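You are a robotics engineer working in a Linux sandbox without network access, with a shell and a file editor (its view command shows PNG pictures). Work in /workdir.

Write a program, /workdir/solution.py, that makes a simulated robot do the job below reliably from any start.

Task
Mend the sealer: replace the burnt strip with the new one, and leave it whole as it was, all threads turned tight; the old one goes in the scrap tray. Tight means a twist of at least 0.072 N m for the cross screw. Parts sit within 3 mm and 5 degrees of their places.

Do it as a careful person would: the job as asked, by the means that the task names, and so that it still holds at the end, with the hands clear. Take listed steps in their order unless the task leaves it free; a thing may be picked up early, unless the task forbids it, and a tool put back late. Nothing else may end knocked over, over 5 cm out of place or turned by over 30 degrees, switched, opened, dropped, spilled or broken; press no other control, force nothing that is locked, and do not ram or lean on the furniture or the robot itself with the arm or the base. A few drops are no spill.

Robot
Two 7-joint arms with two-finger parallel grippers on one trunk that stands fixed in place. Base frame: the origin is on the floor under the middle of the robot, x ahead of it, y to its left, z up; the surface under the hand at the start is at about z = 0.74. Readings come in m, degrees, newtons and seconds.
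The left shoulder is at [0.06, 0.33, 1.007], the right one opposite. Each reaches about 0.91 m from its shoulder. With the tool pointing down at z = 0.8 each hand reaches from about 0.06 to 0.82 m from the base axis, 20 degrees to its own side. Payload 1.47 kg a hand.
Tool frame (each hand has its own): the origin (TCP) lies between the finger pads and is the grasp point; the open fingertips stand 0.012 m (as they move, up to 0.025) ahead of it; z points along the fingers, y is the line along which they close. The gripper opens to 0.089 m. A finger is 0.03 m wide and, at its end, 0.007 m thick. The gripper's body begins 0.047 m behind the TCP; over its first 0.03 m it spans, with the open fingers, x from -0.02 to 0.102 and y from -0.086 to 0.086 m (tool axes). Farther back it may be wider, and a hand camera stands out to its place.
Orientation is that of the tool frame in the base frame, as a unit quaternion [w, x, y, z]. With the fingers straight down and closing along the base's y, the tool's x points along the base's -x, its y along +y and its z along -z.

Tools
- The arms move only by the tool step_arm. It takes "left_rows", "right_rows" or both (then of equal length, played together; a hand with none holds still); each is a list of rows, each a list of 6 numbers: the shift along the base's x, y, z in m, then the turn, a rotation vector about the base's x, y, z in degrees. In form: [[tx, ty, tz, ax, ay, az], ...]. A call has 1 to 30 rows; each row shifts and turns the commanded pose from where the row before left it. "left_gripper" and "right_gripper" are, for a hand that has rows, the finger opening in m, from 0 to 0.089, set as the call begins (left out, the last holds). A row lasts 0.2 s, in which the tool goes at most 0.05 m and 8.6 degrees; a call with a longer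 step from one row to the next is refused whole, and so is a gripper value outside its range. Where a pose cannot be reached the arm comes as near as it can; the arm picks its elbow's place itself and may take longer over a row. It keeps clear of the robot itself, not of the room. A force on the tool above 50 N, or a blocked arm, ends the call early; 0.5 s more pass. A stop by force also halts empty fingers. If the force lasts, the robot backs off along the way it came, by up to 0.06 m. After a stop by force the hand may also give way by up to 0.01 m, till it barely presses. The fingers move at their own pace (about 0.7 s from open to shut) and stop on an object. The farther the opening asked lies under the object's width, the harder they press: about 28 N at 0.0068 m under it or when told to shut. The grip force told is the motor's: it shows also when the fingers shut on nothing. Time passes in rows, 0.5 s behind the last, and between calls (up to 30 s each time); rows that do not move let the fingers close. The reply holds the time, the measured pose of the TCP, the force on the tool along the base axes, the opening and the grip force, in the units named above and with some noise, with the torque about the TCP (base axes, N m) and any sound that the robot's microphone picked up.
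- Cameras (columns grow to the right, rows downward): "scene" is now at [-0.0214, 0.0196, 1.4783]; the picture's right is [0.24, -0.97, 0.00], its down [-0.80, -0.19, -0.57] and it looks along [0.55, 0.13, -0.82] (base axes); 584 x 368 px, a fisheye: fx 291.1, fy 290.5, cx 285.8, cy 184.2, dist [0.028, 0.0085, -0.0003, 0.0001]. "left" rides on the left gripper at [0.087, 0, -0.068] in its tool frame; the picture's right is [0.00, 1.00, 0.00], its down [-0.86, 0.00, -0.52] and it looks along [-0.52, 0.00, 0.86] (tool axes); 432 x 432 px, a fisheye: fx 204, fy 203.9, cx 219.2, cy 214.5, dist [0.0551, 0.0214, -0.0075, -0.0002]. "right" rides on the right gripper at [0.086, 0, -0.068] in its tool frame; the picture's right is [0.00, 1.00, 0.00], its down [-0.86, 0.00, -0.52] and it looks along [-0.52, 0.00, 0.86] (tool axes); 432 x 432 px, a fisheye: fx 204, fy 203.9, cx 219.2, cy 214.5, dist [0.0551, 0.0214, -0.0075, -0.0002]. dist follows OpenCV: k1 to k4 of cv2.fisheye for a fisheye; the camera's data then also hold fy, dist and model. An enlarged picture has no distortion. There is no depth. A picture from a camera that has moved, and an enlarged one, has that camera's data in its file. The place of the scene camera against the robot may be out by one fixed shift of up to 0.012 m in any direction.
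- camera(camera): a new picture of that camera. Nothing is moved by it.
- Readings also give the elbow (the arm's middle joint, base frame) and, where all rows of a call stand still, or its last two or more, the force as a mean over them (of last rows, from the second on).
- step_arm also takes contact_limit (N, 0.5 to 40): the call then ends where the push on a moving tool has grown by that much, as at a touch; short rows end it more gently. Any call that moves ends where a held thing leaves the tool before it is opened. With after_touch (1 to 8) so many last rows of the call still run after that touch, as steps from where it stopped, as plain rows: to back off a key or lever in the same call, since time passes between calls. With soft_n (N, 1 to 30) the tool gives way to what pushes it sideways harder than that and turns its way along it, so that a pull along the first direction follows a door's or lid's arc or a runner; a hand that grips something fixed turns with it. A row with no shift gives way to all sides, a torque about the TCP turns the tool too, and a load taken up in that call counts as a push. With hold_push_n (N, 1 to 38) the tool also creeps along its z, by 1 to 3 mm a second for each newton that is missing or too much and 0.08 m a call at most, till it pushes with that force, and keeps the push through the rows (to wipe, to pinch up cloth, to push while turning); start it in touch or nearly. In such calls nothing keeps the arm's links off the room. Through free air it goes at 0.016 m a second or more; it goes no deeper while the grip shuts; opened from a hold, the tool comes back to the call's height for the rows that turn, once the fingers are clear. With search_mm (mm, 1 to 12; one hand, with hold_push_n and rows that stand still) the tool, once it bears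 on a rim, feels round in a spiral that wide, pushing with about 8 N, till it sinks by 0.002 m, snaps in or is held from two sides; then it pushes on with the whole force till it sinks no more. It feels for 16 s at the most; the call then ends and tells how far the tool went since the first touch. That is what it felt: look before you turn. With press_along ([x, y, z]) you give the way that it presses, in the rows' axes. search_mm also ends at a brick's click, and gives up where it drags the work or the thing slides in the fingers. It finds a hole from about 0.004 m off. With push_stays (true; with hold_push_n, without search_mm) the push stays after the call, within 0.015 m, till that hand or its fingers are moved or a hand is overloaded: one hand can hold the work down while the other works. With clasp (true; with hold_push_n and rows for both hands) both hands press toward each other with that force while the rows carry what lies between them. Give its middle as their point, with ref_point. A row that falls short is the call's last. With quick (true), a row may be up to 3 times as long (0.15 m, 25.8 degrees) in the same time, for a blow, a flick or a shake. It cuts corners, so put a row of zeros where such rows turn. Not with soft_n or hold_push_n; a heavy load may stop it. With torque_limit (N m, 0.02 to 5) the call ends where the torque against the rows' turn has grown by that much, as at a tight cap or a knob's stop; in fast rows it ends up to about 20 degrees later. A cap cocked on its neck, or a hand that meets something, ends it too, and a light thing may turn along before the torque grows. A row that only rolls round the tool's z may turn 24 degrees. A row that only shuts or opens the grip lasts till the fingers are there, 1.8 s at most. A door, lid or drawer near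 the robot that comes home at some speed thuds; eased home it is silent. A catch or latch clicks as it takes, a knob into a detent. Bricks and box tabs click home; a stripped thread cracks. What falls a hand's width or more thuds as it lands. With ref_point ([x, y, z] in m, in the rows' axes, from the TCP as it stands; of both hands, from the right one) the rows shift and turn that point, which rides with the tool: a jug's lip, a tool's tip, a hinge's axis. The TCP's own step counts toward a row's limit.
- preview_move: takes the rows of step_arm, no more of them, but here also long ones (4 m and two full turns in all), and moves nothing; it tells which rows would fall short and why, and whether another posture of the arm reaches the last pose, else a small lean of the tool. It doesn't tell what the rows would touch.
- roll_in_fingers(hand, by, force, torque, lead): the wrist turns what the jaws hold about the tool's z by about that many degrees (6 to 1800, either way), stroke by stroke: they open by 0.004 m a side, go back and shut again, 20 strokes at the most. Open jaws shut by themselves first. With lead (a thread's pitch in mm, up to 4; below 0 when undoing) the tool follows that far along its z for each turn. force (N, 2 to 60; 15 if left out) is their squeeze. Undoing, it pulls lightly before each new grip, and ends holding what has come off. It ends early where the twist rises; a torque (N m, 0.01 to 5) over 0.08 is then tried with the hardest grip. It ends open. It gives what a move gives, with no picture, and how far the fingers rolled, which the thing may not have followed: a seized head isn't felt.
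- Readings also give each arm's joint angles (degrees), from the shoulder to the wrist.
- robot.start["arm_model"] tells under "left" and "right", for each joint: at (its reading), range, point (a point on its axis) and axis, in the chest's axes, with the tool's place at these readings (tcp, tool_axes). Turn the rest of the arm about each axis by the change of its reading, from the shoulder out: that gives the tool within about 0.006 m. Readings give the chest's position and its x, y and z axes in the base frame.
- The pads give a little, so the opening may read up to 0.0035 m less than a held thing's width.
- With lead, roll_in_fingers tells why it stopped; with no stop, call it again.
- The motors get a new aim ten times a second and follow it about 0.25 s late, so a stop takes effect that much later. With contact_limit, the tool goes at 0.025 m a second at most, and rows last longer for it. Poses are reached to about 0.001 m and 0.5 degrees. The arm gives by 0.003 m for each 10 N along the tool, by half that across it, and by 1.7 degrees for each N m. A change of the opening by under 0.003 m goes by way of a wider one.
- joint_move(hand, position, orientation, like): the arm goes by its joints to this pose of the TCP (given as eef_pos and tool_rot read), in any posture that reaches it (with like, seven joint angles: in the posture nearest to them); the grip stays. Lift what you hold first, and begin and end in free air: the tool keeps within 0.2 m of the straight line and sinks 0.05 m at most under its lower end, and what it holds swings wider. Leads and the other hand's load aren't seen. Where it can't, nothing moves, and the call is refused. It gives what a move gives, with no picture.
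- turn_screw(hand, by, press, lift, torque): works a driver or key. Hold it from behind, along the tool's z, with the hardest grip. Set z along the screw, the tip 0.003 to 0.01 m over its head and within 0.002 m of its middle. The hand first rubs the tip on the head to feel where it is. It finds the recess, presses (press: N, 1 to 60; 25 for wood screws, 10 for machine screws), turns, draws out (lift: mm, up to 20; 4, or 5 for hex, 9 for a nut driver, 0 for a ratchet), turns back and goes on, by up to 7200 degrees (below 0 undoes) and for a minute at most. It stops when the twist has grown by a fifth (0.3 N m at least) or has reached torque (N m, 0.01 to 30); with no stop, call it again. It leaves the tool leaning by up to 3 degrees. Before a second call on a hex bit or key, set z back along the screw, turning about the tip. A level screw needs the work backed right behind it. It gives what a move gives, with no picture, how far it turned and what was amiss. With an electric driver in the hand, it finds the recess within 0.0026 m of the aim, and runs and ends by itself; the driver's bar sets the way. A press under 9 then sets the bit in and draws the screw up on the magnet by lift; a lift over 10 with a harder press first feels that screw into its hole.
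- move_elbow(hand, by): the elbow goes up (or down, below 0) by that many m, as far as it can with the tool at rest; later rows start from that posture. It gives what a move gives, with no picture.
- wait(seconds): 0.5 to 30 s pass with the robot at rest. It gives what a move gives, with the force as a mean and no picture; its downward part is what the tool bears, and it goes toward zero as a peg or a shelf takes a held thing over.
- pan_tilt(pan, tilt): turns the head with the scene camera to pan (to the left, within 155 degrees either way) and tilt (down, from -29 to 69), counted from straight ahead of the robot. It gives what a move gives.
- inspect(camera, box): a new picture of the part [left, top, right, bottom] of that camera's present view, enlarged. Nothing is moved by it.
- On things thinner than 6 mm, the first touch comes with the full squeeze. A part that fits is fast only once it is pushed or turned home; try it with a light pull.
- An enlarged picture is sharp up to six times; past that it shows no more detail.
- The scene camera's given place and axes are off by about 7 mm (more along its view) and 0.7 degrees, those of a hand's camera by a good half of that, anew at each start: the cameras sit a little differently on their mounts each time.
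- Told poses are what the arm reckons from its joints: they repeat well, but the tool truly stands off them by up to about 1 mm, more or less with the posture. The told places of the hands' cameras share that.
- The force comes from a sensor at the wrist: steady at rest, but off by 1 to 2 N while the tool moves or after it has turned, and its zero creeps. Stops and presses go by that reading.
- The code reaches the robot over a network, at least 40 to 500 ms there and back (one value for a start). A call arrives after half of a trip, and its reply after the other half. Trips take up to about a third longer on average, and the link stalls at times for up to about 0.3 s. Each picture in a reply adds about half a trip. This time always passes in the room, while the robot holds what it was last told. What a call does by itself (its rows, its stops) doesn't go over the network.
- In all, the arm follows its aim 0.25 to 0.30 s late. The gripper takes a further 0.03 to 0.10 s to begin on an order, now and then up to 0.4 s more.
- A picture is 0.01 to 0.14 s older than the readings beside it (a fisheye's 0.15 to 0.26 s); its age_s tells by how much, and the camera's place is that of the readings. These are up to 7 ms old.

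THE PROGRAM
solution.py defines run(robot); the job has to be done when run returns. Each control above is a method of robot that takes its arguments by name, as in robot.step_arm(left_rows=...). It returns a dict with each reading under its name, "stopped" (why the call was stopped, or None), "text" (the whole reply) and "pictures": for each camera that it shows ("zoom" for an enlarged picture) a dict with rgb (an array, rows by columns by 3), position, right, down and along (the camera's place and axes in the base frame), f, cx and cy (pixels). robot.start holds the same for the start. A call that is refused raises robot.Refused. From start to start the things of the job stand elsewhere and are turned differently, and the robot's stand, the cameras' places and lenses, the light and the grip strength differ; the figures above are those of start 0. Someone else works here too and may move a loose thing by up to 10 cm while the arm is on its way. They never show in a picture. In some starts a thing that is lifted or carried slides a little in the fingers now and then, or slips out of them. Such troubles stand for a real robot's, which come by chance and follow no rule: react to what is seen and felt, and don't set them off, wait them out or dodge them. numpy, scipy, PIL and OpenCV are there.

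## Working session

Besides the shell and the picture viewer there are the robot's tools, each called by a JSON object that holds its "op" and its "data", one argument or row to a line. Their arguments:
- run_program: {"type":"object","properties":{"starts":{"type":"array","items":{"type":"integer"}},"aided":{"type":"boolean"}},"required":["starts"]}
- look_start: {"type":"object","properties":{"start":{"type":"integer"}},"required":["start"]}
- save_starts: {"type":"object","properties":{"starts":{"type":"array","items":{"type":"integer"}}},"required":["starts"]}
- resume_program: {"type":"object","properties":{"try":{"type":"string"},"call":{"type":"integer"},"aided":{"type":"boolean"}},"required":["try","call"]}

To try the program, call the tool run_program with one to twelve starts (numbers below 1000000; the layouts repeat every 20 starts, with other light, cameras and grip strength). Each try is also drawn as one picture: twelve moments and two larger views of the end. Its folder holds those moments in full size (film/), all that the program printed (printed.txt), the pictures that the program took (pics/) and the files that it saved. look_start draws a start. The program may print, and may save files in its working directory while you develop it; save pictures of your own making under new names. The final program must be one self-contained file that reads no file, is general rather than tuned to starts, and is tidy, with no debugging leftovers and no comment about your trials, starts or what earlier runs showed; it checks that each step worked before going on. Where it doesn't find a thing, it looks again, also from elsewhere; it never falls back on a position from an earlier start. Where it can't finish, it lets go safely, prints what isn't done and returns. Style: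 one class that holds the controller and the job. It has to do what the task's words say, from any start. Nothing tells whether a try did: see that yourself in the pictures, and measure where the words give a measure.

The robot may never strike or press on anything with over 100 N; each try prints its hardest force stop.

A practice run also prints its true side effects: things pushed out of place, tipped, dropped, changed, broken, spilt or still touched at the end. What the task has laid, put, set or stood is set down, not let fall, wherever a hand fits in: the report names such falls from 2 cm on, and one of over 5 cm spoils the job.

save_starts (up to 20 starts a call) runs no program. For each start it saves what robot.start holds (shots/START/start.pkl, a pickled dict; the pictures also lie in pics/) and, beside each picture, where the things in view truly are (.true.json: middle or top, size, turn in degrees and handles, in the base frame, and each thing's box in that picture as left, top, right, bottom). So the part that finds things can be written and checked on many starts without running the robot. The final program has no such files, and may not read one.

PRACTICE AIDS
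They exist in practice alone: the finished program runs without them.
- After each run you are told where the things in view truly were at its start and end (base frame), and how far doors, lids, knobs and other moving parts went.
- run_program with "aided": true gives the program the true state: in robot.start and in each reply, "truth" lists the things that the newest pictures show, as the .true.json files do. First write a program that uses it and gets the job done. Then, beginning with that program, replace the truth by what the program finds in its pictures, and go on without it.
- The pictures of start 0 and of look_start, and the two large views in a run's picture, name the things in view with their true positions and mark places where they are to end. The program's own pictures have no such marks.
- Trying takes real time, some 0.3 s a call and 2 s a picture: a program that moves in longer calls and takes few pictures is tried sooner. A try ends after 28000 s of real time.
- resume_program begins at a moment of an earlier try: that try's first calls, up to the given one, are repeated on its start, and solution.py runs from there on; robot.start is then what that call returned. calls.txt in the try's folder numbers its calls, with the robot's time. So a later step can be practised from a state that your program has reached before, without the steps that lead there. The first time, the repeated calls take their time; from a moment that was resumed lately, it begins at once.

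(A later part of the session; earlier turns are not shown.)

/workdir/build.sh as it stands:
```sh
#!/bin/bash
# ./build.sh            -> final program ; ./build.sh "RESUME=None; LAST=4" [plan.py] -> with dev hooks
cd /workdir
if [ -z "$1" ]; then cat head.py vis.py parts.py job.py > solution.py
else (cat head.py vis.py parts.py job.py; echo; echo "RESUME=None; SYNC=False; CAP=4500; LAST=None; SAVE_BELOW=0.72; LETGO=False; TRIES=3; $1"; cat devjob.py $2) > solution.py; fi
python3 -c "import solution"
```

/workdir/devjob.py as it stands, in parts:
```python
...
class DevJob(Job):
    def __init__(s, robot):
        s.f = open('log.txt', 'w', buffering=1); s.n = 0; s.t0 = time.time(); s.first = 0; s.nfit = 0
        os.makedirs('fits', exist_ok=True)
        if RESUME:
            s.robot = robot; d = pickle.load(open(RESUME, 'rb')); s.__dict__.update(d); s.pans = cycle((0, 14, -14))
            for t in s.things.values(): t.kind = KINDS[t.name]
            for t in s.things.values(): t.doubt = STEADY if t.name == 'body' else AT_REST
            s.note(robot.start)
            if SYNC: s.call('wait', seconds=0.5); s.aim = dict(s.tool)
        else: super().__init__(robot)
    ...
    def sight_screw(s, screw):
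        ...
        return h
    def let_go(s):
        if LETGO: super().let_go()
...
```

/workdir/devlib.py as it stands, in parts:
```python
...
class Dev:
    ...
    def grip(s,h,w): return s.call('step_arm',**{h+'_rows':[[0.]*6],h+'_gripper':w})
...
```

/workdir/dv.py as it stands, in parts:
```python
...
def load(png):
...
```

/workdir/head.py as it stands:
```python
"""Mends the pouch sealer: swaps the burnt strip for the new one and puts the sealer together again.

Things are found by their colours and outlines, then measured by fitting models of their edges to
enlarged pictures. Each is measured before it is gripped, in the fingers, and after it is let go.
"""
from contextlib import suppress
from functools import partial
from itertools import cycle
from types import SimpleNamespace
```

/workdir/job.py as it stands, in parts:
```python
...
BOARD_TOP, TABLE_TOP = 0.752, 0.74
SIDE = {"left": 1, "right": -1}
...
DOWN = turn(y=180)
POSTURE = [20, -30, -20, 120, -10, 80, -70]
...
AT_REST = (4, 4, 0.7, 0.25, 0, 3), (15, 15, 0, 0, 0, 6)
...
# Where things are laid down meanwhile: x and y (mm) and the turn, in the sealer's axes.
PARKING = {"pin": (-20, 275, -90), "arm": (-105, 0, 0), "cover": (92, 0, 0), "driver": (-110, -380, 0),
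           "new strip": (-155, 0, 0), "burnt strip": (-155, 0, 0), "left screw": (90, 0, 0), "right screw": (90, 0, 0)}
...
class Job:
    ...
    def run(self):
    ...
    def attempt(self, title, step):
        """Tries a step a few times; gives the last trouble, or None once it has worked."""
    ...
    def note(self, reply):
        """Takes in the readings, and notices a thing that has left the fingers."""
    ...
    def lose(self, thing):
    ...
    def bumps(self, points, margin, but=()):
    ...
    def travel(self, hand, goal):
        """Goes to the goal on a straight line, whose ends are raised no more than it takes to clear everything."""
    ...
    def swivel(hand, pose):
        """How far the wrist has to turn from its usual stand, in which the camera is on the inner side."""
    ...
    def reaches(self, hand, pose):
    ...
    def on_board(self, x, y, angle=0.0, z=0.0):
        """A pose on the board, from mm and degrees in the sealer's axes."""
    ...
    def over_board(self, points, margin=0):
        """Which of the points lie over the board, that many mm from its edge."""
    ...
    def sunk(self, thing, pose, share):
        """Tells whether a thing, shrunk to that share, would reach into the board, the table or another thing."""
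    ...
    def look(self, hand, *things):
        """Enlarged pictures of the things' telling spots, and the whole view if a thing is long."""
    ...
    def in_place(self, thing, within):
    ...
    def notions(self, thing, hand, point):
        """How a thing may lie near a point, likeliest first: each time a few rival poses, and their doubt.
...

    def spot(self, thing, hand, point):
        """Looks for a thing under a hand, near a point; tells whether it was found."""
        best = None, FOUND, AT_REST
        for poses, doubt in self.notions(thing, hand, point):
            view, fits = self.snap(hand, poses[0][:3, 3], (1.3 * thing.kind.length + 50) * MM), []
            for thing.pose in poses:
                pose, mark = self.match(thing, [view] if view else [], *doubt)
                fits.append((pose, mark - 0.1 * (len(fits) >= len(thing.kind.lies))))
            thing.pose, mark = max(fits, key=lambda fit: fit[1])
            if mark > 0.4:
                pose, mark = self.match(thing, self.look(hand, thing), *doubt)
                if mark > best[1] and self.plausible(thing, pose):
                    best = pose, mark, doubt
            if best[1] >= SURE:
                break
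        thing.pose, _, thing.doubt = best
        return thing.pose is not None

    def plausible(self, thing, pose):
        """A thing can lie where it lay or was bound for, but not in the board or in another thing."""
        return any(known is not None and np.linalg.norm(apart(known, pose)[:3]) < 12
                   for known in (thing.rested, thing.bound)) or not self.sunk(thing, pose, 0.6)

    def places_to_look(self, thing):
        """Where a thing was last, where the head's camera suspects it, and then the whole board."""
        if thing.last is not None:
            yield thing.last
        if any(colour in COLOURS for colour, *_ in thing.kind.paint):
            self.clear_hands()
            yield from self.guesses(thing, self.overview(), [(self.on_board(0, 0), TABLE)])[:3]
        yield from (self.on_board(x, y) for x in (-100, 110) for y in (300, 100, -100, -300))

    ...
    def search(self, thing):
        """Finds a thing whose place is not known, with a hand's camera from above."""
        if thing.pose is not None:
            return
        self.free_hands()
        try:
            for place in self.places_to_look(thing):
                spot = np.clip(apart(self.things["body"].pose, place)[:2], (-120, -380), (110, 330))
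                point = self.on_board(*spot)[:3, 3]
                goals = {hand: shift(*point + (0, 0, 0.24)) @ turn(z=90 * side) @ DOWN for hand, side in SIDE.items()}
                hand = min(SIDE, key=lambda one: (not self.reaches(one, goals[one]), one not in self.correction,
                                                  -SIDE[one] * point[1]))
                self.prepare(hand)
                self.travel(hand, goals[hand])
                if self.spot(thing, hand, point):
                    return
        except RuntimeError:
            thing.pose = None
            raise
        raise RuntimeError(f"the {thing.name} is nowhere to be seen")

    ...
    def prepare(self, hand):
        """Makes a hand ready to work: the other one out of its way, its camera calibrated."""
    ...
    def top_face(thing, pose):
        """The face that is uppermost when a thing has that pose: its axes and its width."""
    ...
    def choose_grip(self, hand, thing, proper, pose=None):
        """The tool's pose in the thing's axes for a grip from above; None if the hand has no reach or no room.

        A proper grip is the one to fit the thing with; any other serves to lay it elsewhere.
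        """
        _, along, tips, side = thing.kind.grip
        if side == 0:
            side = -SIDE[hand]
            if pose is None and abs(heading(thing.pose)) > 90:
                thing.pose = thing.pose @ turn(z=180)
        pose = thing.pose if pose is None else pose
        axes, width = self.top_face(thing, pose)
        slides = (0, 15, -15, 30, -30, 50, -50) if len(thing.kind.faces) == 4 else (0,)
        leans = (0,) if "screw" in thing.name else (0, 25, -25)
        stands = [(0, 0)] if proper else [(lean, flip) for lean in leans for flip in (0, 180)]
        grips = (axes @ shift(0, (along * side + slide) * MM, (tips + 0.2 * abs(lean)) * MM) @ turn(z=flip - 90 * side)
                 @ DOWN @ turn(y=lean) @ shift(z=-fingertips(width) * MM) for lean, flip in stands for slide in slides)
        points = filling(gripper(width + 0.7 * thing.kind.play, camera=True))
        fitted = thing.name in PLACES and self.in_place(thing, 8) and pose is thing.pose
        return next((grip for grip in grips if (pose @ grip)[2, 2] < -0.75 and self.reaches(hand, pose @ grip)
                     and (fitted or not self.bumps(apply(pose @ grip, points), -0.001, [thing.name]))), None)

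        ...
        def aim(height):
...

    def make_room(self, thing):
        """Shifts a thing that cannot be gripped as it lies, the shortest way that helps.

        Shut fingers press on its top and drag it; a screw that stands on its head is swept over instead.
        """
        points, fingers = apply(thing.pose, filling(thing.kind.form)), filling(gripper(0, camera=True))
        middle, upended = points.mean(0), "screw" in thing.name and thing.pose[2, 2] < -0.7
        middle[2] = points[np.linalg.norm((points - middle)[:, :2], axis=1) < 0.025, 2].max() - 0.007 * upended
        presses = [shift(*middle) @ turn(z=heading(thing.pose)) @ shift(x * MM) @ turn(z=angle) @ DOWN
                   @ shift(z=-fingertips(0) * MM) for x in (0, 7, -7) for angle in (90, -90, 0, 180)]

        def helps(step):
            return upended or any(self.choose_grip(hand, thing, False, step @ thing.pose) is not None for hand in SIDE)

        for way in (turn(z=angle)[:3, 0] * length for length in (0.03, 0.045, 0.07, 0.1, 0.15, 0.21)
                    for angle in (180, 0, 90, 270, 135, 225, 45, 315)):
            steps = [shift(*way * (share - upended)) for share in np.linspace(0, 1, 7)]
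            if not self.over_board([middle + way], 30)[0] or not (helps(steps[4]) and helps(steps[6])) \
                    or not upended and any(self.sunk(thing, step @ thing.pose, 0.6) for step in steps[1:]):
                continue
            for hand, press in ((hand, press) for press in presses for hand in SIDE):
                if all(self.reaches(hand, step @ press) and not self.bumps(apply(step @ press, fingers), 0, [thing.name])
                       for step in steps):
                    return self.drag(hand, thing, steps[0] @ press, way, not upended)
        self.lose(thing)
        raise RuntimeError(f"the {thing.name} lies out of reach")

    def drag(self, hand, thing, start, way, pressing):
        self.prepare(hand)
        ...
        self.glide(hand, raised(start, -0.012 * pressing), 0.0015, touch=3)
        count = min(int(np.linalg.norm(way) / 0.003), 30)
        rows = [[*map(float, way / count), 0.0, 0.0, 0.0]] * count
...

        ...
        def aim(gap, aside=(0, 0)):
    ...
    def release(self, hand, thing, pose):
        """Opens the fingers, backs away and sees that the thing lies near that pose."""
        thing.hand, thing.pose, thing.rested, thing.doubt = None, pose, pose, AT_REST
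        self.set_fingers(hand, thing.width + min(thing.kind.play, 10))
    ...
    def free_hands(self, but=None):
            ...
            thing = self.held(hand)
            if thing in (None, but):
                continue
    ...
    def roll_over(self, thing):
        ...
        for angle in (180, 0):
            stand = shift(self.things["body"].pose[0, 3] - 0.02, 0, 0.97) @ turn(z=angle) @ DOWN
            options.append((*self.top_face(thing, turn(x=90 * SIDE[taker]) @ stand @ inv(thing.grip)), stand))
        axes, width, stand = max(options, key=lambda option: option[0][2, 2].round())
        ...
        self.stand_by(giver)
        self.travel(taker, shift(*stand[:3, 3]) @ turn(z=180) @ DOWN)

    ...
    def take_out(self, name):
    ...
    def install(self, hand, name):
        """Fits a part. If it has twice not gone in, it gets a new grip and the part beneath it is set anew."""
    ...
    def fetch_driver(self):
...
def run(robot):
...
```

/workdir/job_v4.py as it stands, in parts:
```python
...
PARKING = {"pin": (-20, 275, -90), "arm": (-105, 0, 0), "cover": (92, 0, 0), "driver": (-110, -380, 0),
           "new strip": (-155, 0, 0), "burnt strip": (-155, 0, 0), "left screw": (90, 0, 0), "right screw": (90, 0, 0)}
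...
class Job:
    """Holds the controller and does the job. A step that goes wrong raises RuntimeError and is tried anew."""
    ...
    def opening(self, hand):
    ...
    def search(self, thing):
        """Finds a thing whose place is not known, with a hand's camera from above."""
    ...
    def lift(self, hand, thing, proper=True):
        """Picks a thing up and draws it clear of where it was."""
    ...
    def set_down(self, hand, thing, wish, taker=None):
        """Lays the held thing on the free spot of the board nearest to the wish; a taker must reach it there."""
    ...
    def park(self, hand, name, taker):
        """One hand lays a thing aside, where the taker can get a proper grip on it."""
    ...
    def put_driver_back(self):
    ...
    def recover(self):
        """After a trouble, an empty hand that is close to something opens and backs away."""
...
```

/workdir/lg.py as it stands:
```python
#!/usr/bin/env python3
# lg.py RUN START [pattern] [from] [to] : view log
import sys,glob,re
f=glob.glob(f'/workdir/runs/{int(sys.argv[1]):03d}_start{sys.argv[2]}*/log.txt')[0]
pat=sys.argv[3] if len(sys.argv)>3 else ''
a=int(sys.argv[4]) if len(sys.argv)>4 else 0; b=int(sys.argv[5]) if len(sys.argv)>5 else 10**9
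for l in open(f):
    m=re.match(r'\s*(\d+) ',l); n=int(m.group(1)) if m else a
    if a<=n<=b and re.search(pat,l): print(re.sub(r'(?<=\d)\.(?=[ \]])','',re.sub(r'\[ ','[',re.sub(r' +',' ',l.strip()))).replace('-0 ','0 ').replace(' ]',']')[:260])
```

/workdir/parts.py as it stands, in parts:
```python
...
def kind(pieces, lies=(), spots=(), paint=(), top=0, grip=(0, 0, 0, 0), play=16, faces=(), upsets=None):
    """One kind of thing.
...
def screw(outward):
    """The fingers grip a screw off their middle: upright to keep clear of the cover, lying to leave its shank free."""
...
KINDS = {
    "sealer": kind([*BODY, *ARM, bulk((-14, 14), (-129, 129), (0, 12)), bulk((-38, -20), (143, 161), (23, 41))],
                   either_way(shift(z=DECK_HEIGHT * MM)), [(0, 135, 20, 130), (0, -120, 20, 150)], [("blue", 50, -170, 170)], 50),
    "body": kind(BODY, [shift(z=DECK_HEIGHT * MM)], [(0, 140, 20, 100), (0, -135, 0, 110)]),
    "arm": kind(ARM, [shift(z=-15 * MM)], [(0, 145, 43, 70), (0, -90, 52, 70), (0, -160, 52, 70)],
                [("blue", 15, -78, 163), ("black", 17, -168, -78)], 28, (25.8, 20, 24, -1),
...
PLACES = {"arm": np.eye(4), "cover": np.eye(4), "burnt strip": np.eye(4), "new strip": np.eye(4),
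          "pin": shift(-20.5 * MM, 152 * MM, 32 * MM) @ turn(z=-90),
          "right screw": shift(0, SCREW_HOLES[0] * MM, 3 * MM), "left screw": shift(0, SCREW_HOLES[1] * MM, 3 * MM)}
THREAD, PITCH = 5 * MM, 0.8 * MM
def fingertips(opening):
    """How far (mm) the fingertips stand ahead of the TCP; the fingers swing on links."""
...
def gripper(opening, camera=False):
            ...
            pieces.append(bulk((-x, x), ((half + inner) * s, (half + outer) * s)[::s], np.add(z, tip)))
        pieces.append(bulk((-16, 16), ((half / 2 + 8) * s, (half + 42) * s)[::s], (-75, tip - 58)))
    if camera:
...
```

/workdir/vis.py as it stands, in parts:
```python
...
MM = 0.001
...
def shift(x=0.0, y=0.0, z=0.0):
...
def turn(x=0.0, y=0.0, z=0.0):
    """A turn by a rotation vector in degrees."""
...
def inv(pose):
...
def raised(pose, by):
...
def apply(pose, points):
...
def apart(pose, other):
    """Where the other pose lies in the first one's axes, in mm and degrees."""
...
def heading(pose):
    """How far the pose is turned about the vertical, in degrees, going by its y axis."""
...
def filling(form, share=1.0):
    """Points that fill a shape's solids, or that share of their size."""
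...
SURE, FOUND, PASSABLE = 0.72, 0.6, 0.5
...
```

```bash
cd /workdir && cat > ed.py <<'EOF'
class F:
    def __init__(s, name): s.name = name; s.t = open(name).read()
    def sub(s, old, new):
        assert s.t.count(old) == 1, (s.t.count(old), old)
        s.t = s.t.replace(old, new); return s
    def span(s, a, b, new):
        i = s.t.index(a); k = s.t.index(b, i); s.t = s.t[:i] + new + s.t[k:]; return s
    def save(s): open(s.name, 'w').write(s.t)
EOF
python3 - <<'EOF'
from ed import F
j = F('job.py')
j.sub("if thing in (None, but):", "if thing is None or thing is but:")
j.span("    def spot(", "    def places_to_look(", '''    def spot(self, thing, hand, point):
        """Looks for a thing under a hand, near a point; tells whether it was found."""
        best = None, FOUND, AT_REST
        try:
            for poses, doubt in self.notions(thing, hand, point):
                view, fits = self.snap(hand, poses[0][:3, 3], (1.3 * thing.kind.length + 50) * MM), []
                for thing.pose in poses:
                    pose, mark = self.match(thing, [view] if view else [], *doubt)
                    fits.append((pose, mark - 0.1 * (len(fits) >= len(thing.kind.lies))))
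                thing.pose, mark = max(fits, key=lambda fit: fit[1])
                if mark > 0.4:
                    pose, mark = self.match(thing, self.look(hand, thing), *doubt)
                    if mark > best[1] and (self.expected(thing, pose) or not self.sunk(thing, pose, 0.6)):
                        best = pose, mark, doubt
                if best[1] >= SURE:
                    break
        finally:
            thing.pose, _, thing.doubt = best
        return thing.pose is not None

    @staticmethod
    def expected(thing, pose):
        """Tells whether a pose is about that in which a thing lay before, or for which it was bound."""
        return any(known is not None and np.linalg.norm(apart(known, pose)[:3]) < 12 and known[:3, 2] @ pose[:3, 2] > 0.85
                   for known in (thing.rested, thing.bound))

''')
j.span("        try:\n            for place in self.places_to_look", "        raise RuntimeError(f\"the {thing.name} is nowhere", '''        for place in self.places_to_look(thing):
            spot = np.clip(apart(self.things["body"].pose, place)[:2], (-120, -380), (110, 330))
            point = self.on_board(*spot)[:3, 3]
            goals = {hand: shift(*point + (0, 0, 0.24)) @ turn(z=90 * side) @ DOWN for hand, side in SIDE.items()}
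            hand = min(SIDE, key=lambda one: (not self.reaches(one, goals[one]), one not in self.correction,
                                              -SIDE[one] * point[1]))
            self.prepare(hand)
            self.travel(hand, goals[hand])
            if self.spot(thing, hand, point):
                return
''')
j.sub('''fitted = thing.name in PLACES and self.in_place(thing, 8) and pose is thing.pose''', '''snug = pose is thing.pose and self.expected(thing, pose)''')
j.sub("and (fitted or not self.bumps", "and (snug or not self.bumps")
j.sub("thing.hand, thing.pose, thing.rested, thing.doubt = None, pose, pose, AT_REST", "thing.hand, thing.pose, thing.rested, thing.bound, thing.doubt = None, pose, pose, None, AT_REST")
j.sub('''            stand = shift(self.things["body"].pose[0, 3] - 0.02, 0, 0.97) @ turn(z=angle) @ DOWN
''', '''            stand = turn(z=angle) @ DOWN
            stand = shift((self.things["body"].pose - stand @ inv(thing.grip))[0, 3], 0, 0.97) @ stand
''')
j.sub("        self.travel(taker, shift(*stand[:3, 3]) @ turn(z=180) @ DOWN)", "        self.travel(taker, shift(*self.aim[taker][:3, 3]) @ turn(z=180) @ DOWN)")
j.save()
EOF
./build.sh
cat > mock.py <<'EOF'
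"""Offline check of the control flow: perfect arms, no physics, fits return what is believed."""
import pickle, sys, time, traceback
src = ''.join(open(f'/workdir/{n}.py').read() for n in ('head', 'vis', 'parts', 'job')); exec(compile(src, 'SOL', 'exec'))
np.set_printoptions(precision=1, suppress=True, linewidth=200)
class Robot:
    class Refused(Exception): pass
    def __init__(s, n): s.start = pickle.load(open(f'/workdir/shots/{n}/start.pkl', 'rb'))
class Mock(Job):
    def __init__(s, n, B):
        super().__init__(Robot(n)); s.T = dict(s.tool); s.w = {h: 89 for h in SIDE}; s.rows = 0; s.true = {}; s.width = 0; s.verbose = False
        body = s.things['body']; body.pose = s.anchor = shift(B[0] * MM, B[1] * MM, .814); s.correction = {h: np.zeros(6) for h in SIDE}
        for name in set(PLACES) - {'new strip'}: s.things[name].pose = s.things[name].rested = body.pose @ PLACES[name]
        s.things['fixtures'].pose = body.pose
        for name, at, lie in (('new strip', (-130, 270), 1), ('tray', (78, -335), 0), ('driver', (-141, -349), 0), ('left holder', (-61, -260), 0), ('right holder', (-61, -305), 0)):
            s.things[name].pose = s.on_board(*at) @ KINDS[name].lies[lie]
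        s.driver_home = s.things['driver'].pose
    def call(s, control, **k):
        r = dict(stopped=None, turned=0)
        for h in SIDE:
            for row in k.get(h + '_rows', ()):
                assert np.linalg.norm(row[:3]) <= .05 and np.linalg.norm(row[3:]) <= 8.6, row
                p = s.T[h][:3, 3] + row[:3]; s.T[h] = turn(*row[3:]) @ s.T[h]; s.T[h][:3, 3] = p; s.rows += 1
            if h + '_gripper' in k:
                assert 0 <= k[h + '_gripper'] <= .089; s.w[h] = k[h + '_gripper'] / MM or s.width
            r.update({h + '_eef_pos': s.T[h][:3, 3].copy(), h + '_tool_rot': np.roll(Rotation.from_matrix(s.T[h][:3, :3]).as_quat(), 1), h + '_opening': s.w[h] * MM,
                      h + '_joint angles': [*POSTURE[:6], POSTURE[6] + s.swivel(h, s.T[h])]})
        if control == 'turn_screw':
            r.update(turned=k['by'] if k['by'] < 0 else 10, stopped=None if k['by'] < 0 else 'the twist has grown')
            s.screw.pose = s.things['body'].pose @ PLACES[s.screw.name] @ shift(z=THREAD * (k['by'] < 0))
        s.note(r); return r
    def drive(s, screw, *a): s.screw = screw; return super().drive(screw, *a)
    def glide(s, hand, goal, pace=.03, touch=None, exact=True):
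        who = sys._getframe(1).f_code.co_name
        if who == 'sight_driver' and touch: super().glide(hand, raised(goal, .045)); return True
        if who == 'feel_in' and pace < .002 and s.stuck: s.stuck -= 1; super().glide(hand, raised(goal, .008)); return True
        super().glide(hand, goal, pace, touch, exact); return who == 'place' and pace == .001
    stuck = 0
    def reach_for(s, hand, thing, grip, by_feel):
        s.width = s.top_face(thing, thing.pose)[1]
        if s.verbose: print('   reach', hand, thing.name, apart(s.things['body'].pose, thing.pose), s.width)
        super().reach_for(hand, thing, grip, by_feel)
    def hand_over(s, thing, grip, width):
        s.width = width; super().hand_over(thing, grip, width)
        if s.verbose: print('   over', thing.name, thing.hand, thing.grip[:3, 2], thing.grip[:3, 3] * 1000, width)
    def drag(s, hand, thing, start, way, pressing):
        s.width = 0; s.true[thing.name] = shift(*way) @ thing.pose if pressing else shift(*thing.pose[:2, 3], BOARD_TOP) @ KINDS[thing.name].lies[0]
        if s.verbose: print('   drag', hand, thing.name, way * 1000, apart(s.things['body'].pose, start @ DOWN), pressing)
        super().drag(hand, thing, start, way, pressing)
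    def snap(s, *a): s.settled = True; return None
    def match(s, thing, views, doubt, span): return thing.pose, .95
    def spot(s, thing, hand, point): thing.pose = s.true[thing.name]; return True
    def release(s, hand, thing, pose):
        super().release(hand, thing, pose)
        if s.verbose: print('   released', hand, thing.name, apart(s.things['body'].pose, pose))
    def steps(s): return [x for x in super().steps() if 'find' not in x[0]]
if __name__ == '__main__':
    for B in ((402, -20), (402, 130), (452, 80), (502, -20)):
        m = Mock(0, B); t = time.time(); m.run(); print(B, m.rows * .2, 's of rows', round(time.time() - t), 's')
    def case(upto, name, pose, then, B=(402, 30)):
        m = Mock(0, B)
        for title, step in m.steps()[:upto]: step()
        m.verbose = True; t = m.things[name]; t.rested = t.pose; t.pose = m.on_board(*pose[:3]) @ pose[3](t.kind); print(name, pose[:3]); t0 = time.time()
        try: then(m)
        except Exception: traceback.print_exc(limit=-3)
        print('   ', round(time.time() - t0, 1), 's')
    up = lambda k: k.lies[0]
    case(2, 'arm', (-74, 0, 0, up), lambda m: m.install('left', 'arm'))
    case(2, 'arm', (-105, 0, 5, lambda k: k.upsets[0]), lambda m: m.install('left', 'arm'))
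    case(2, 'arm', (-105, 0, 5, lambda k: k.upsets[2]), lambda m: m.install('left', 'arm'))
    case(2, 'driver', (60, 0, 0, up), lambda m: m.fetch_driver())
    case(9, 'new strip', (-66, 0, 0, up), lambda m: m.install('left', 'new strip'))
    case(9, 'cover', (57, 0, 0, lambda k: k.upsets[2]), lambda m: m.install('right', 'cover'))
    case(5, 'left screw', (-70, -200, 100, up), lambda m: m.take_out('left screw'))
    case(5, 'left screw', (-52, 100, 200, up), lambda m: m.install('right', 'left screw'))
    case(5, 'left screw', (-70, -200, 0, lambda k: k.upsets[0]), lambda m: m.take_out('left screw'))
    def stuck(m): m.stuck = 40; print(m.attempt('x', lambda: m.install('right', 'cover')))
    case(10, 'cover', (92, 0, 0, up), stuck)
EOF
python3 mock.py
```

```text
The sealer is mended.
(402, -20) 487.0 s of rows 7 s
The sealer is mended.
(402, 130) 486.20000000000005 s of rows 6 s
The sealer is mended.
(452, 80) 487.40000000000003 s of rows 6 s
The sealer is mended.
(502, -20) 489.0 s of rows 6 s
arm (-74, 0, 0)
   drag left arm [-30.   0.   0.] [-74.  -20.8  -9.4   0.   -0.   90. ] True
   reach left arm [-104.    0.  -77.    0.    0.    0.] 25.8
   released left arm [0. 0. 0. 0. 0. 0.]
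    0.1 s
arm (-105, 0, 5)
   reach left arm [-136.9   -2.8  -46.3   -4.6   89.9    3.2] 24.5
   over arm right [ 0.  0. -1.] [ 0. 28. 49.] 25.8
   released right arm [-105.  -10.  -77.    0.    0.    0.]
   reach left arm [-105.  -10.  -77.    0.    0.    0.] 25.8
   released left arm [0. 0. 0. 0. 0. 0.]
    0.9 s
arm (-105, 0, 5)
   reach left arm [-105.2    1.9   -8.1   -7.8  179.6   -5.5] 25.8
   over arm right [-1. -0. -0.] [16.6 28.  31.8] 24.5
   over arm left [-0. -0. -1.] [ -0. -20.  49.] 25.8
   released left arm [-105.  -10.  -77.    0.    0.    0.]
   reach left arm [-105.  -10.  -77.    0.    0.    0.] 25.8
   released left arm [0. 0. 0. 0. 0. 0.]
    0.9 s
driver (60, 0, 0)
    0.6 s
new strip (-66, 0, 0)
   drag left new strip [  0. 210.   0.] [-66.   -0.  -29.6   0.   -0.    0. ] True
   reach left new strip [-66. 210. -62.   0.   0.   0.] 16
   released left new strip [0. 0. 0. 0. 0. 0.]
    2.3 s
cover (57, 0, 0)
   drag left cover [45.  0.  0.] [ 57.    0.  -25.6   0.   -0.    0. ] True
   reach right cover [ 102.    0.  -50.   -0. -180.   -0.] 28
   over cover left [-1. -0. -0.] [ 13.5 -36.    6. ] 12
   over cover right [-0. -0. -1.] [-0.  12.  27.4] 28
   released right cover [ 142. -180.  -62.    0.    0.    0.]
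   reach right cover [ 142. -180.  -62.    0.    0.    0.] 28
   released right cover [0. 0. 0. 0. 0. 0.]
    3.5 s
left screw (-70, -200, 100)
   reach right left screw [ -70.  -200.   -57.5  -57.4  -68.5   81.6] 9
   released right left screw [100.  -80.  -57.5 -80.    0.    0. ]
   reach right left screw [100.  -80.  -57.5 -80.    0.    0. ] 9
   released right left screw [ -61. -260.  -46.    0.    0.    0.]
    0.8 s
left screw (-52, 100, 200)
    0.2 s
left screw (-70, -200, 0)
   drag left left screw [-30.   0.   0.] [ -40.  -200.   -28.6   -0.    -0.   -90. ] False
   reach right left screw [ -70.  -200.   -57.5  -80.     0.     0. ] 9
   released right left screw [ -61. -260.  -46.    0.    0.    0.]
    1.1 s
cover (92, 0, 0)
   reach right cover [ 92.   0. -62.   0.   0.   0.] 28
Trying to x: the cover stopped 5.0 mm short of its place.
Trying to x: the cover stopped 5.0 mm short of its place.
   released right cover [ 142. -180.  -62.    0.    0.    0.]
   reach right new strip [0. 0. 0. 0. 0. 0.] 16
   released right new strip [0. 0. 0. 0. 0. 0.]
   reach right cover [ 142. -180.  -62.    0.    0.    0.] 28
   released right cover [0. 0. 0. 0. 0. 0.]
None
    1.9 sTraceback (most recent call last):
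  File "SOL", line 1294, in lift
  File "SOL", line 1203, in pick
  File "SOL", line 1278, in make_room
RuntimeError: the driver lies out of reach
Traceback (most recent call last):
  File "SOL", line 1294, in lift
  File "SOL", line 1203, in pick
  File "SOL", line 1278, in make_room
RuntimeError: the left screw lies out of reach
```

```bash
cd /workdir && for s in 121 122 129 124; do ./lg.py 34 $s 'truth strip cover' | head -1; done; python3 - <<'EOF'
from ed import F
j = F('job.py')
j.span("    def make_room(", "    def drag(", '''    def ways_out(self, thing):
        """The straight ways along which a thing can be dragged to where a hand can grip it, shortest first."""
        ways = []
        for angle in range(0, 360, 45):
            roomy = False
            for length in np.arange(0.008, 0.26, 0.008):
                way = turn(z=angle)[:3, 0] * length
                pose = shift(*way) @ thing.pose
                if self.sunk(thing, pose, 0.6) or not self.over_board([pose[:3, 3]], 25)[0] and length > 0.06:
                    break
                before, roomy = roomy, any(self.choose_grip(hand, thing, False, pose) is not None for hand in SIDE)
                if before and roomy:
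                    ways.append(way)
                    break
        return sorted(ways, key=np.linalg.norm)

    def make_room(self, thing):
        """Shifts a thing that cannot be gripped as it lies.

        Shut fingers press on its top and drag it; a screw that stands on its head is swept over instead.
        """
        points, fingers = apply(thing.pose, filling(thing.kind.form)), filling(gripper(0, camera=True))
        middle, upended = points.mean(0), "screw" in thing.name and thing.pose[2, 2] < -0.7
        middle[2] = points[np.linalg.norm((points - middle)[:, :2], axis=1) < 0.025, 2].max() - 0.007 * upended
        presses = [shift(*middle) @ turn(z=angle) @ DOWN @ shift(aside * MM, 0, -fingertips(0) * MM)
                   for aside in (0, 6, -6, 12, -12) for angle in (90, -90, 180, 0)]
        ways = [turn(z=angle)[:3, 0] * 0.03 for angle in (180, 90, 270, 0)] if upended else self.ways_out(thing)
        for way, press, hand in product(ways, presses, sorted(SIDE, key=lambda one: -SIDE[one] * middle[1])):
            path = [shift(*way * (share - upended)) @ press for share in np.linspace(0, 1, 7)]
            if all(self.reaches(hand, pose) and not self.bumps(apply(pose, fingers), 0, [thing.name]) for pose in path):
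                return self.drag(hand, thing, path[0], way, not upended)
        self.lose(thing)
        raise RuntimeError(f"the {thing.name} lies out of reach")

''')
j.sub("count = min(int(np.linalg.norm(way) / 0.003), 30)", "count = min(int(np.linalg.norm(way) / 0.002), 30)")
j.sub('"cover": (92, 0, 0)', '"cover": (140, -180, 0)')
j.save()
F('head.py').sub("from itertools import cycle", "from itertools import cycle, product").save()
F('parts.py').sub("(-75, tip - 58)", "(-75, tip - 60)").save()
EOF
python3 mock.py 2>&1 | grep -v "^   released\|^The\|^(" 
```

```text
569 1302 truth strip cover [142 -179 -56] yaw -90.0 tilt 0 z [-62 -50]
818 1680 truth strip cover [143 -179 -56] yaw -91.0 tilt 0 z [-62 -50]
621 1298 truth strip cover [142 -178 -56] yaw -90.0 tilt 0 z [-62 -50]
603 1300 truth strip cover [141 -182 -56] yaw -90.0 tilt 0 z [-62 -50]
arm (-74, 0, 0)
   drag left arm [-11.3  11.3   0. ] [-74.  -20.8  -9.4   0.   -0.   90. ] True
   reach left arm [-85.3  11.3 -77.    0.    0.    0. ] 25.8
    1.3 s
arm (-105, 0, 5)
   reach left arm [-136.9   -2.8  -46.3   -4.6   89.9    3.2] 24.5
   over arm right [ 0.  0. -1.] [ 0. 28. 49.] 25.8
   reach left arm [-105.  -10.  -77.    0.    0.    0.] 25.8
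    0.8 s
arm (-105, 0, 5)
   reach left arm [-105.2    1.9   -8.1   -7.8  179.6   -5.5] 25.8
   over arm right [-1. -0. -0.] [16.6 28.  31.8] 24.5
   over arm left [-0. -0. -1.] [ -0. -20.  49.] 25.8
   reach left arm [-105.  -10.  -77.    0.    0.    0.] 25.8
    0.9 s
driver (60, 0, 0)
   drag left driver [32.  0.  0.] [60.  10.1 -5.5  0.  -0.  90. ] True
   reach right driver [ 92.    0.  -46.8  -3.8   0.    0. ] 27
   over driver left [0. 1. 0.] [ 0.  -3.5  0. ] 27
    1.2 s
new strip (-66, 0, 0)
   drag left new strip [  0. 120.   0.] [-66.   -0.  -29.6   0.   -0.  180. ] True
   reach left new strip [-66. 120. -62.   0.   0.   0.] 16
   reach left new strip [-155.    0.  -62.    0.    0.    0.] 16
    2.4 s
cover (57, 0, 0)
   drag left cover [40.  0.  0.] [ 57.    0.  -25.6   0.   -0.    0. ] True
   reach right cover [  97.    0.  -50.   -0. -180.   -0.] 28
   over cover left [-1. -0. -0.] [ 13.5 -36.    6. ] 12
   over cover right [-0. -0. -1.] [-0.  12.  27.4] 28
   reach right cover [ 140. -180.  -62.    0.    0.    0.] 28
    3.2 s
left screw (-70, -200, 100)
   reach right left screw [ -70.  -200.   -57.5  -57.4  -68.5   81.6] 9
   reach right left screw [100.  -80.  -57.5 -80.    0.    0. ] 9
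    0.8 s
left screw (-52, 100, 200)
   drag left left screw [  0. 104.   0.] [-58.8 102.2 -28.2   0.   -0.    0. ] True
   reach right left screw [ -52.   204.   -57.5  -18.5  105.2 -125.4] 9
   reach right left screw [100.  -80.  -57.5 -80.    0.    0. ] 9
   reach right left screw [ -61. -260.  -46.    0.    0.    0.] 9
    2.5 s
left screw (-70, -200, 0)
   drag right left screw [-30.   0.   0.] [ -40.  -200.   -28.6    0.    -0.    90. ] False
   reach right left screw [ -70.  -200.   -57.5  -80.     0.     0. ] 9
    0.3 s
cover (92, 0, 0)
   reach right cover [ 92.   0. -62.   0.   0.   0.] 28
Trying to x: the cover stopped 5.0 mm short of its place.
Trying to x: the cover stopped 5.0 mm short of its place.
   reach right new strip [0. 0. 0. 0. 0. 0.] 16
   reach right cover [ 140. -180.  -62.    0.    0.    0.] 28
None
    0.5 s
```

```bash
cd /workdir
python3 - <<'EOF'
from ed import F
d = F('devjob.py')
d.sub("    def let_go(s):", '''    def drag(s, hand, thing, start, way, pressing):
        s.log('DRAG', thing.name, hand, np.round(way * 1000), 'from', apart(s.things['body'].pose, thing.pose), 'pressing' * pressing)
        super().drag(hand, thing, start, way, pressing)
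    def roll_over(s, thing):
        s.log('ROLL', thing.name, thing.hand, np.round(thing.grip[:3, 2], 1)); super().roll_over(thing)
    def note(s, reply):
        held = [t for t in s.things.values() if t.hand]; super().note(reply)
        for t in held:
            if not t.hand: s.log('SLIP', t.name, 'induced' if getattr(s, 'inducing', 0) else 'real', apart(s.things['body'].pose, t.last))
    def let_go(s):''')
d.sub("s.f = open('log.txt', 'w', buffering=1);", "s.f = open('log.txt', 'w', buffering=1); print(os.getcwd(), file=s.f);")
d.save()
EOF
cat > plan_b.py <<'EOF'

import random, zlib
PATH = {'pin': .16, 'arm': .12, 'driver': .45, 'new strip': .33, 'burnt strip': .36, 'cover': .25, 'left screw': .36, 'right screw': .2}
def SETUP(j):
    j.rng = random.Random(zlib.crc32(np.asarray(j.robot.start['pictures']['scene']['rgb']).tobytes())); j.budget = None; j.inducing = 0
_act, _attempt = DevJob.act, DevJob.attempt
def act(s, side, control, **k):
    t, rows = s.held(side) if side in SIDE else None, k.get(side + '_rows')
    if s.budget and t and t.name == s.budget[0] and control == 'step_arm' and side + '_gripper' not in k and rows:
        step = np.hypot(*rows[0][:2]) + 0.1 * abs(rows[0][2])
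        if step * len(rows) > s.budget[1]:
            n = int(s.budget[1] / step); rest = (s.budget[1] / step - n); s.budget = None
            s.call(control, **{**k, side + '_rows': rows[:n] + [[v * rest for v in rows[0]]]})
            w = s.opening(side); s.inducing = 1
            s.robot.step_arm(**{side + '_rows': [rows[0]], side + '_gripper': (w + 14) * MM}); s.robot.wait(seconds=0.5)
            try: return _act(s, side, 'step_arm', **{side + '_rows': [[0.] * 6], side + '_gripper': 0.})
            finally: s.inducing = 0
        s.budget[1] -= step * len(rows)
    return _act(s, side, control, **k)
DevJob.act = act
def attempt(s, title, step):
    r = _attempt(s, title, step); s.budget = None
    if r and title.startswith('T '):
        s.log('FAILED', title, r)
        for n in KINDS:
            if n in PATH and 'screw' not in n: s.truth(n)
        _attempt(s, 'free', lambda: (s.recover(), s.free_hands())); return None
    return r
DevJob.attempt = attempt
def dropping(s, name, step, chance=1.0, path=None):
    armed = [s.rng.random() < chance]
    def go():
        if armed[0]: armed[0] = False; s.budget = [name, s.rng.uniform(0.003, path or PATH[name])]
        step()
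    return go
def once(first, then):
    todo = [first]
    def go():
        if todo: todo.pop()()
        then()
    return go
def PLAN(s, L):
    S = dict(L); T = s.things
    def drag_test(name):
        t = T[name]; s.search(t); s.free_hands(); before = t.pose
        ways = s.ways_out; s.ways_out = lambda thing: [np.array([0.03 if name == 'pin' else -0.03, 0, 0])]
        try: s.make_room(t)
        finally: del s.ways_out
        s.search(t); s.log('DRAGGED', name, np.round((t.pose - before)[:3, 3] * 1000), round(heading(t.pose) - heading(before)))
    def upset(name, passes):
        t = T[name]; s.lift('left', t, False)
        s.roll_over(t)
        if passes == 2:
            real = Job.top_face
            def bottom(thing, pose):
                a, w = real(thing, pose); return a, w
            faces = t.kind.faces; giver = t.hand
            import builtins; g = globals(); g['max'] = lambda *a, **k: builtins.min(*a, **k) if len(a) == 1 and isinstance(a[0], list) and len(a[0]) == 2 and isinstance(a[0][0], tuple) and len(a[0][0]) == 3 else builtins.max(*a, **k)
            try: s.roll_over(t)
            finally: del g['max']
        k = int(np.argmax([-(inv(a) @ t.grip)[2, 2] for a, _ in t.kind.faces])); s.log('UPSET', name, k)
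        s.set_down(t.hand, t, s.on_board(*PARKING[name]) @ t.kind.upsets[k - 1]); s.lose(t); t.rested = shift(z=1)
    def strip_trip():
        t = T['new strip']; s.lift('left', t); s.travel('left', raised(T['body'].pose, 0.057) @ t.grip); s.park('left', 'new strip', 'left')
    def driver_trip():
        s.fetch_driver(); s.sight_screw(T['right screw']); s.put_driver_back()
    if MODE == 'smoke':
        a, b = s.rng.choice(['arm', 'new strip']), s.rng.choice(['arm', 'pin', 'driver']); n = s.rng.choice((1, 2))
        return [L[0], ('T pin', dropping(s, 'pin', L[1][1], 0.7)), L[2], L[3],
                ('T drag', lambda: drag_test(b)),
                ('T upset', once(lambda: upset(a, n), lambda: s.park('left', a, 'left'))),
                ('T strip', dropping(s, 'new strip', strip_trip, 1.0 * (a == 'arm'))),
                ('T driver', dropping(s, 'driver', driver_trip, 1.0, 1.3)),
                ('T arm', dropping(s, 'arm', S['set the arm in its fork'], 1.0, 0.13)), ('T pin in', S['push the hinge pin in']), L[-1]]
    return L
EOF
./build.sh "MODE='smoke'; CAP=3000; TRIES=3; SAVE_BELOW=0.72" plan_b.py && python3 - <<'EOF'
import sys; sys.argv=['x']
src=open('/workdir/mock.py').read().split("if __name__")[0]
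exec(src)
MODE='smoke'
class DevJob(Mock):
    def log(s,*a): print('LOG',*a)
    def truth(s,n): pass
    def steps(s): return [x for x in PLAN(s, Job.steps(s)) if 'find' not in x[0]]
    def lose(s,t): s.true[t.name]=t.pose if not t.hand else t.rested; super().lose(t)
    def drag(s,hand,thing,start,way,pressing): p=shift(*way)@thing.pose; super().drag(hand,thing,start,way,pressing); s.true[thing.name]=p
    def call(s,c,**k):
        if getattr(s,'inducing',0): s.width=0
        return super().call(c,**k)
Robot.step_arm=Robot.wait=lambda s,**k:None
exec(open('/workdir/plan_b.py').read())
for n in (0,1,2,3):
    m=DevJob(n,(402,30)); SETUP(m); m.run()
EOF
```

```text
Trying to T pin: the pin slipped out of the fingers.
LOG DRAGGED pin [30.  0.  0.] 0
LOG UPSET new strip 3
Trying to T driver: the driver slipped out of the fingers.
Trying to T arm: the arm slipped out of the fingers.
The sealer is mended.
Trying to T pin: the pin slipped out of the fingers.
LOG DRAGGED pin [30.  0.  0.] 0
LOG UPSET new strip 3
Trying to T arm: the arm slipped out of the fingers.
The sealer is mended.
Trying to T pin: the pin slipped out of the fingers.
LOG DRAGGED arm [-30.   0.   0.] 0
LOG UPSET new strip 3
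Trying to T driver: the driver slipped out of the fingers.
Trying to T arm: the arm slipped out of the fingers.
The sealer is mended.
Trying to T pin: the pin slipped out of the fingers.
Trying to T drag: the driver lies out of reach.
Trying to T drag: the driver lies out of reach.
Trying to T drag: the driver lies out of reach.
Trying to T drag: the driver lies out of reach.
Trying to T drag: the driver lies out of reach.
Trying to T drag: the driver lies out of reach.
LOG FAILED T drag the driver lies out of reach
LOG UPSET arm 3
Trying to T strip: the new strip slipped out of the fingers.
Trying to T driver: the driver slipped out of the fingers.
Trying to T arm: the arm slipped out of the fingers.
The sealer is mended.
```

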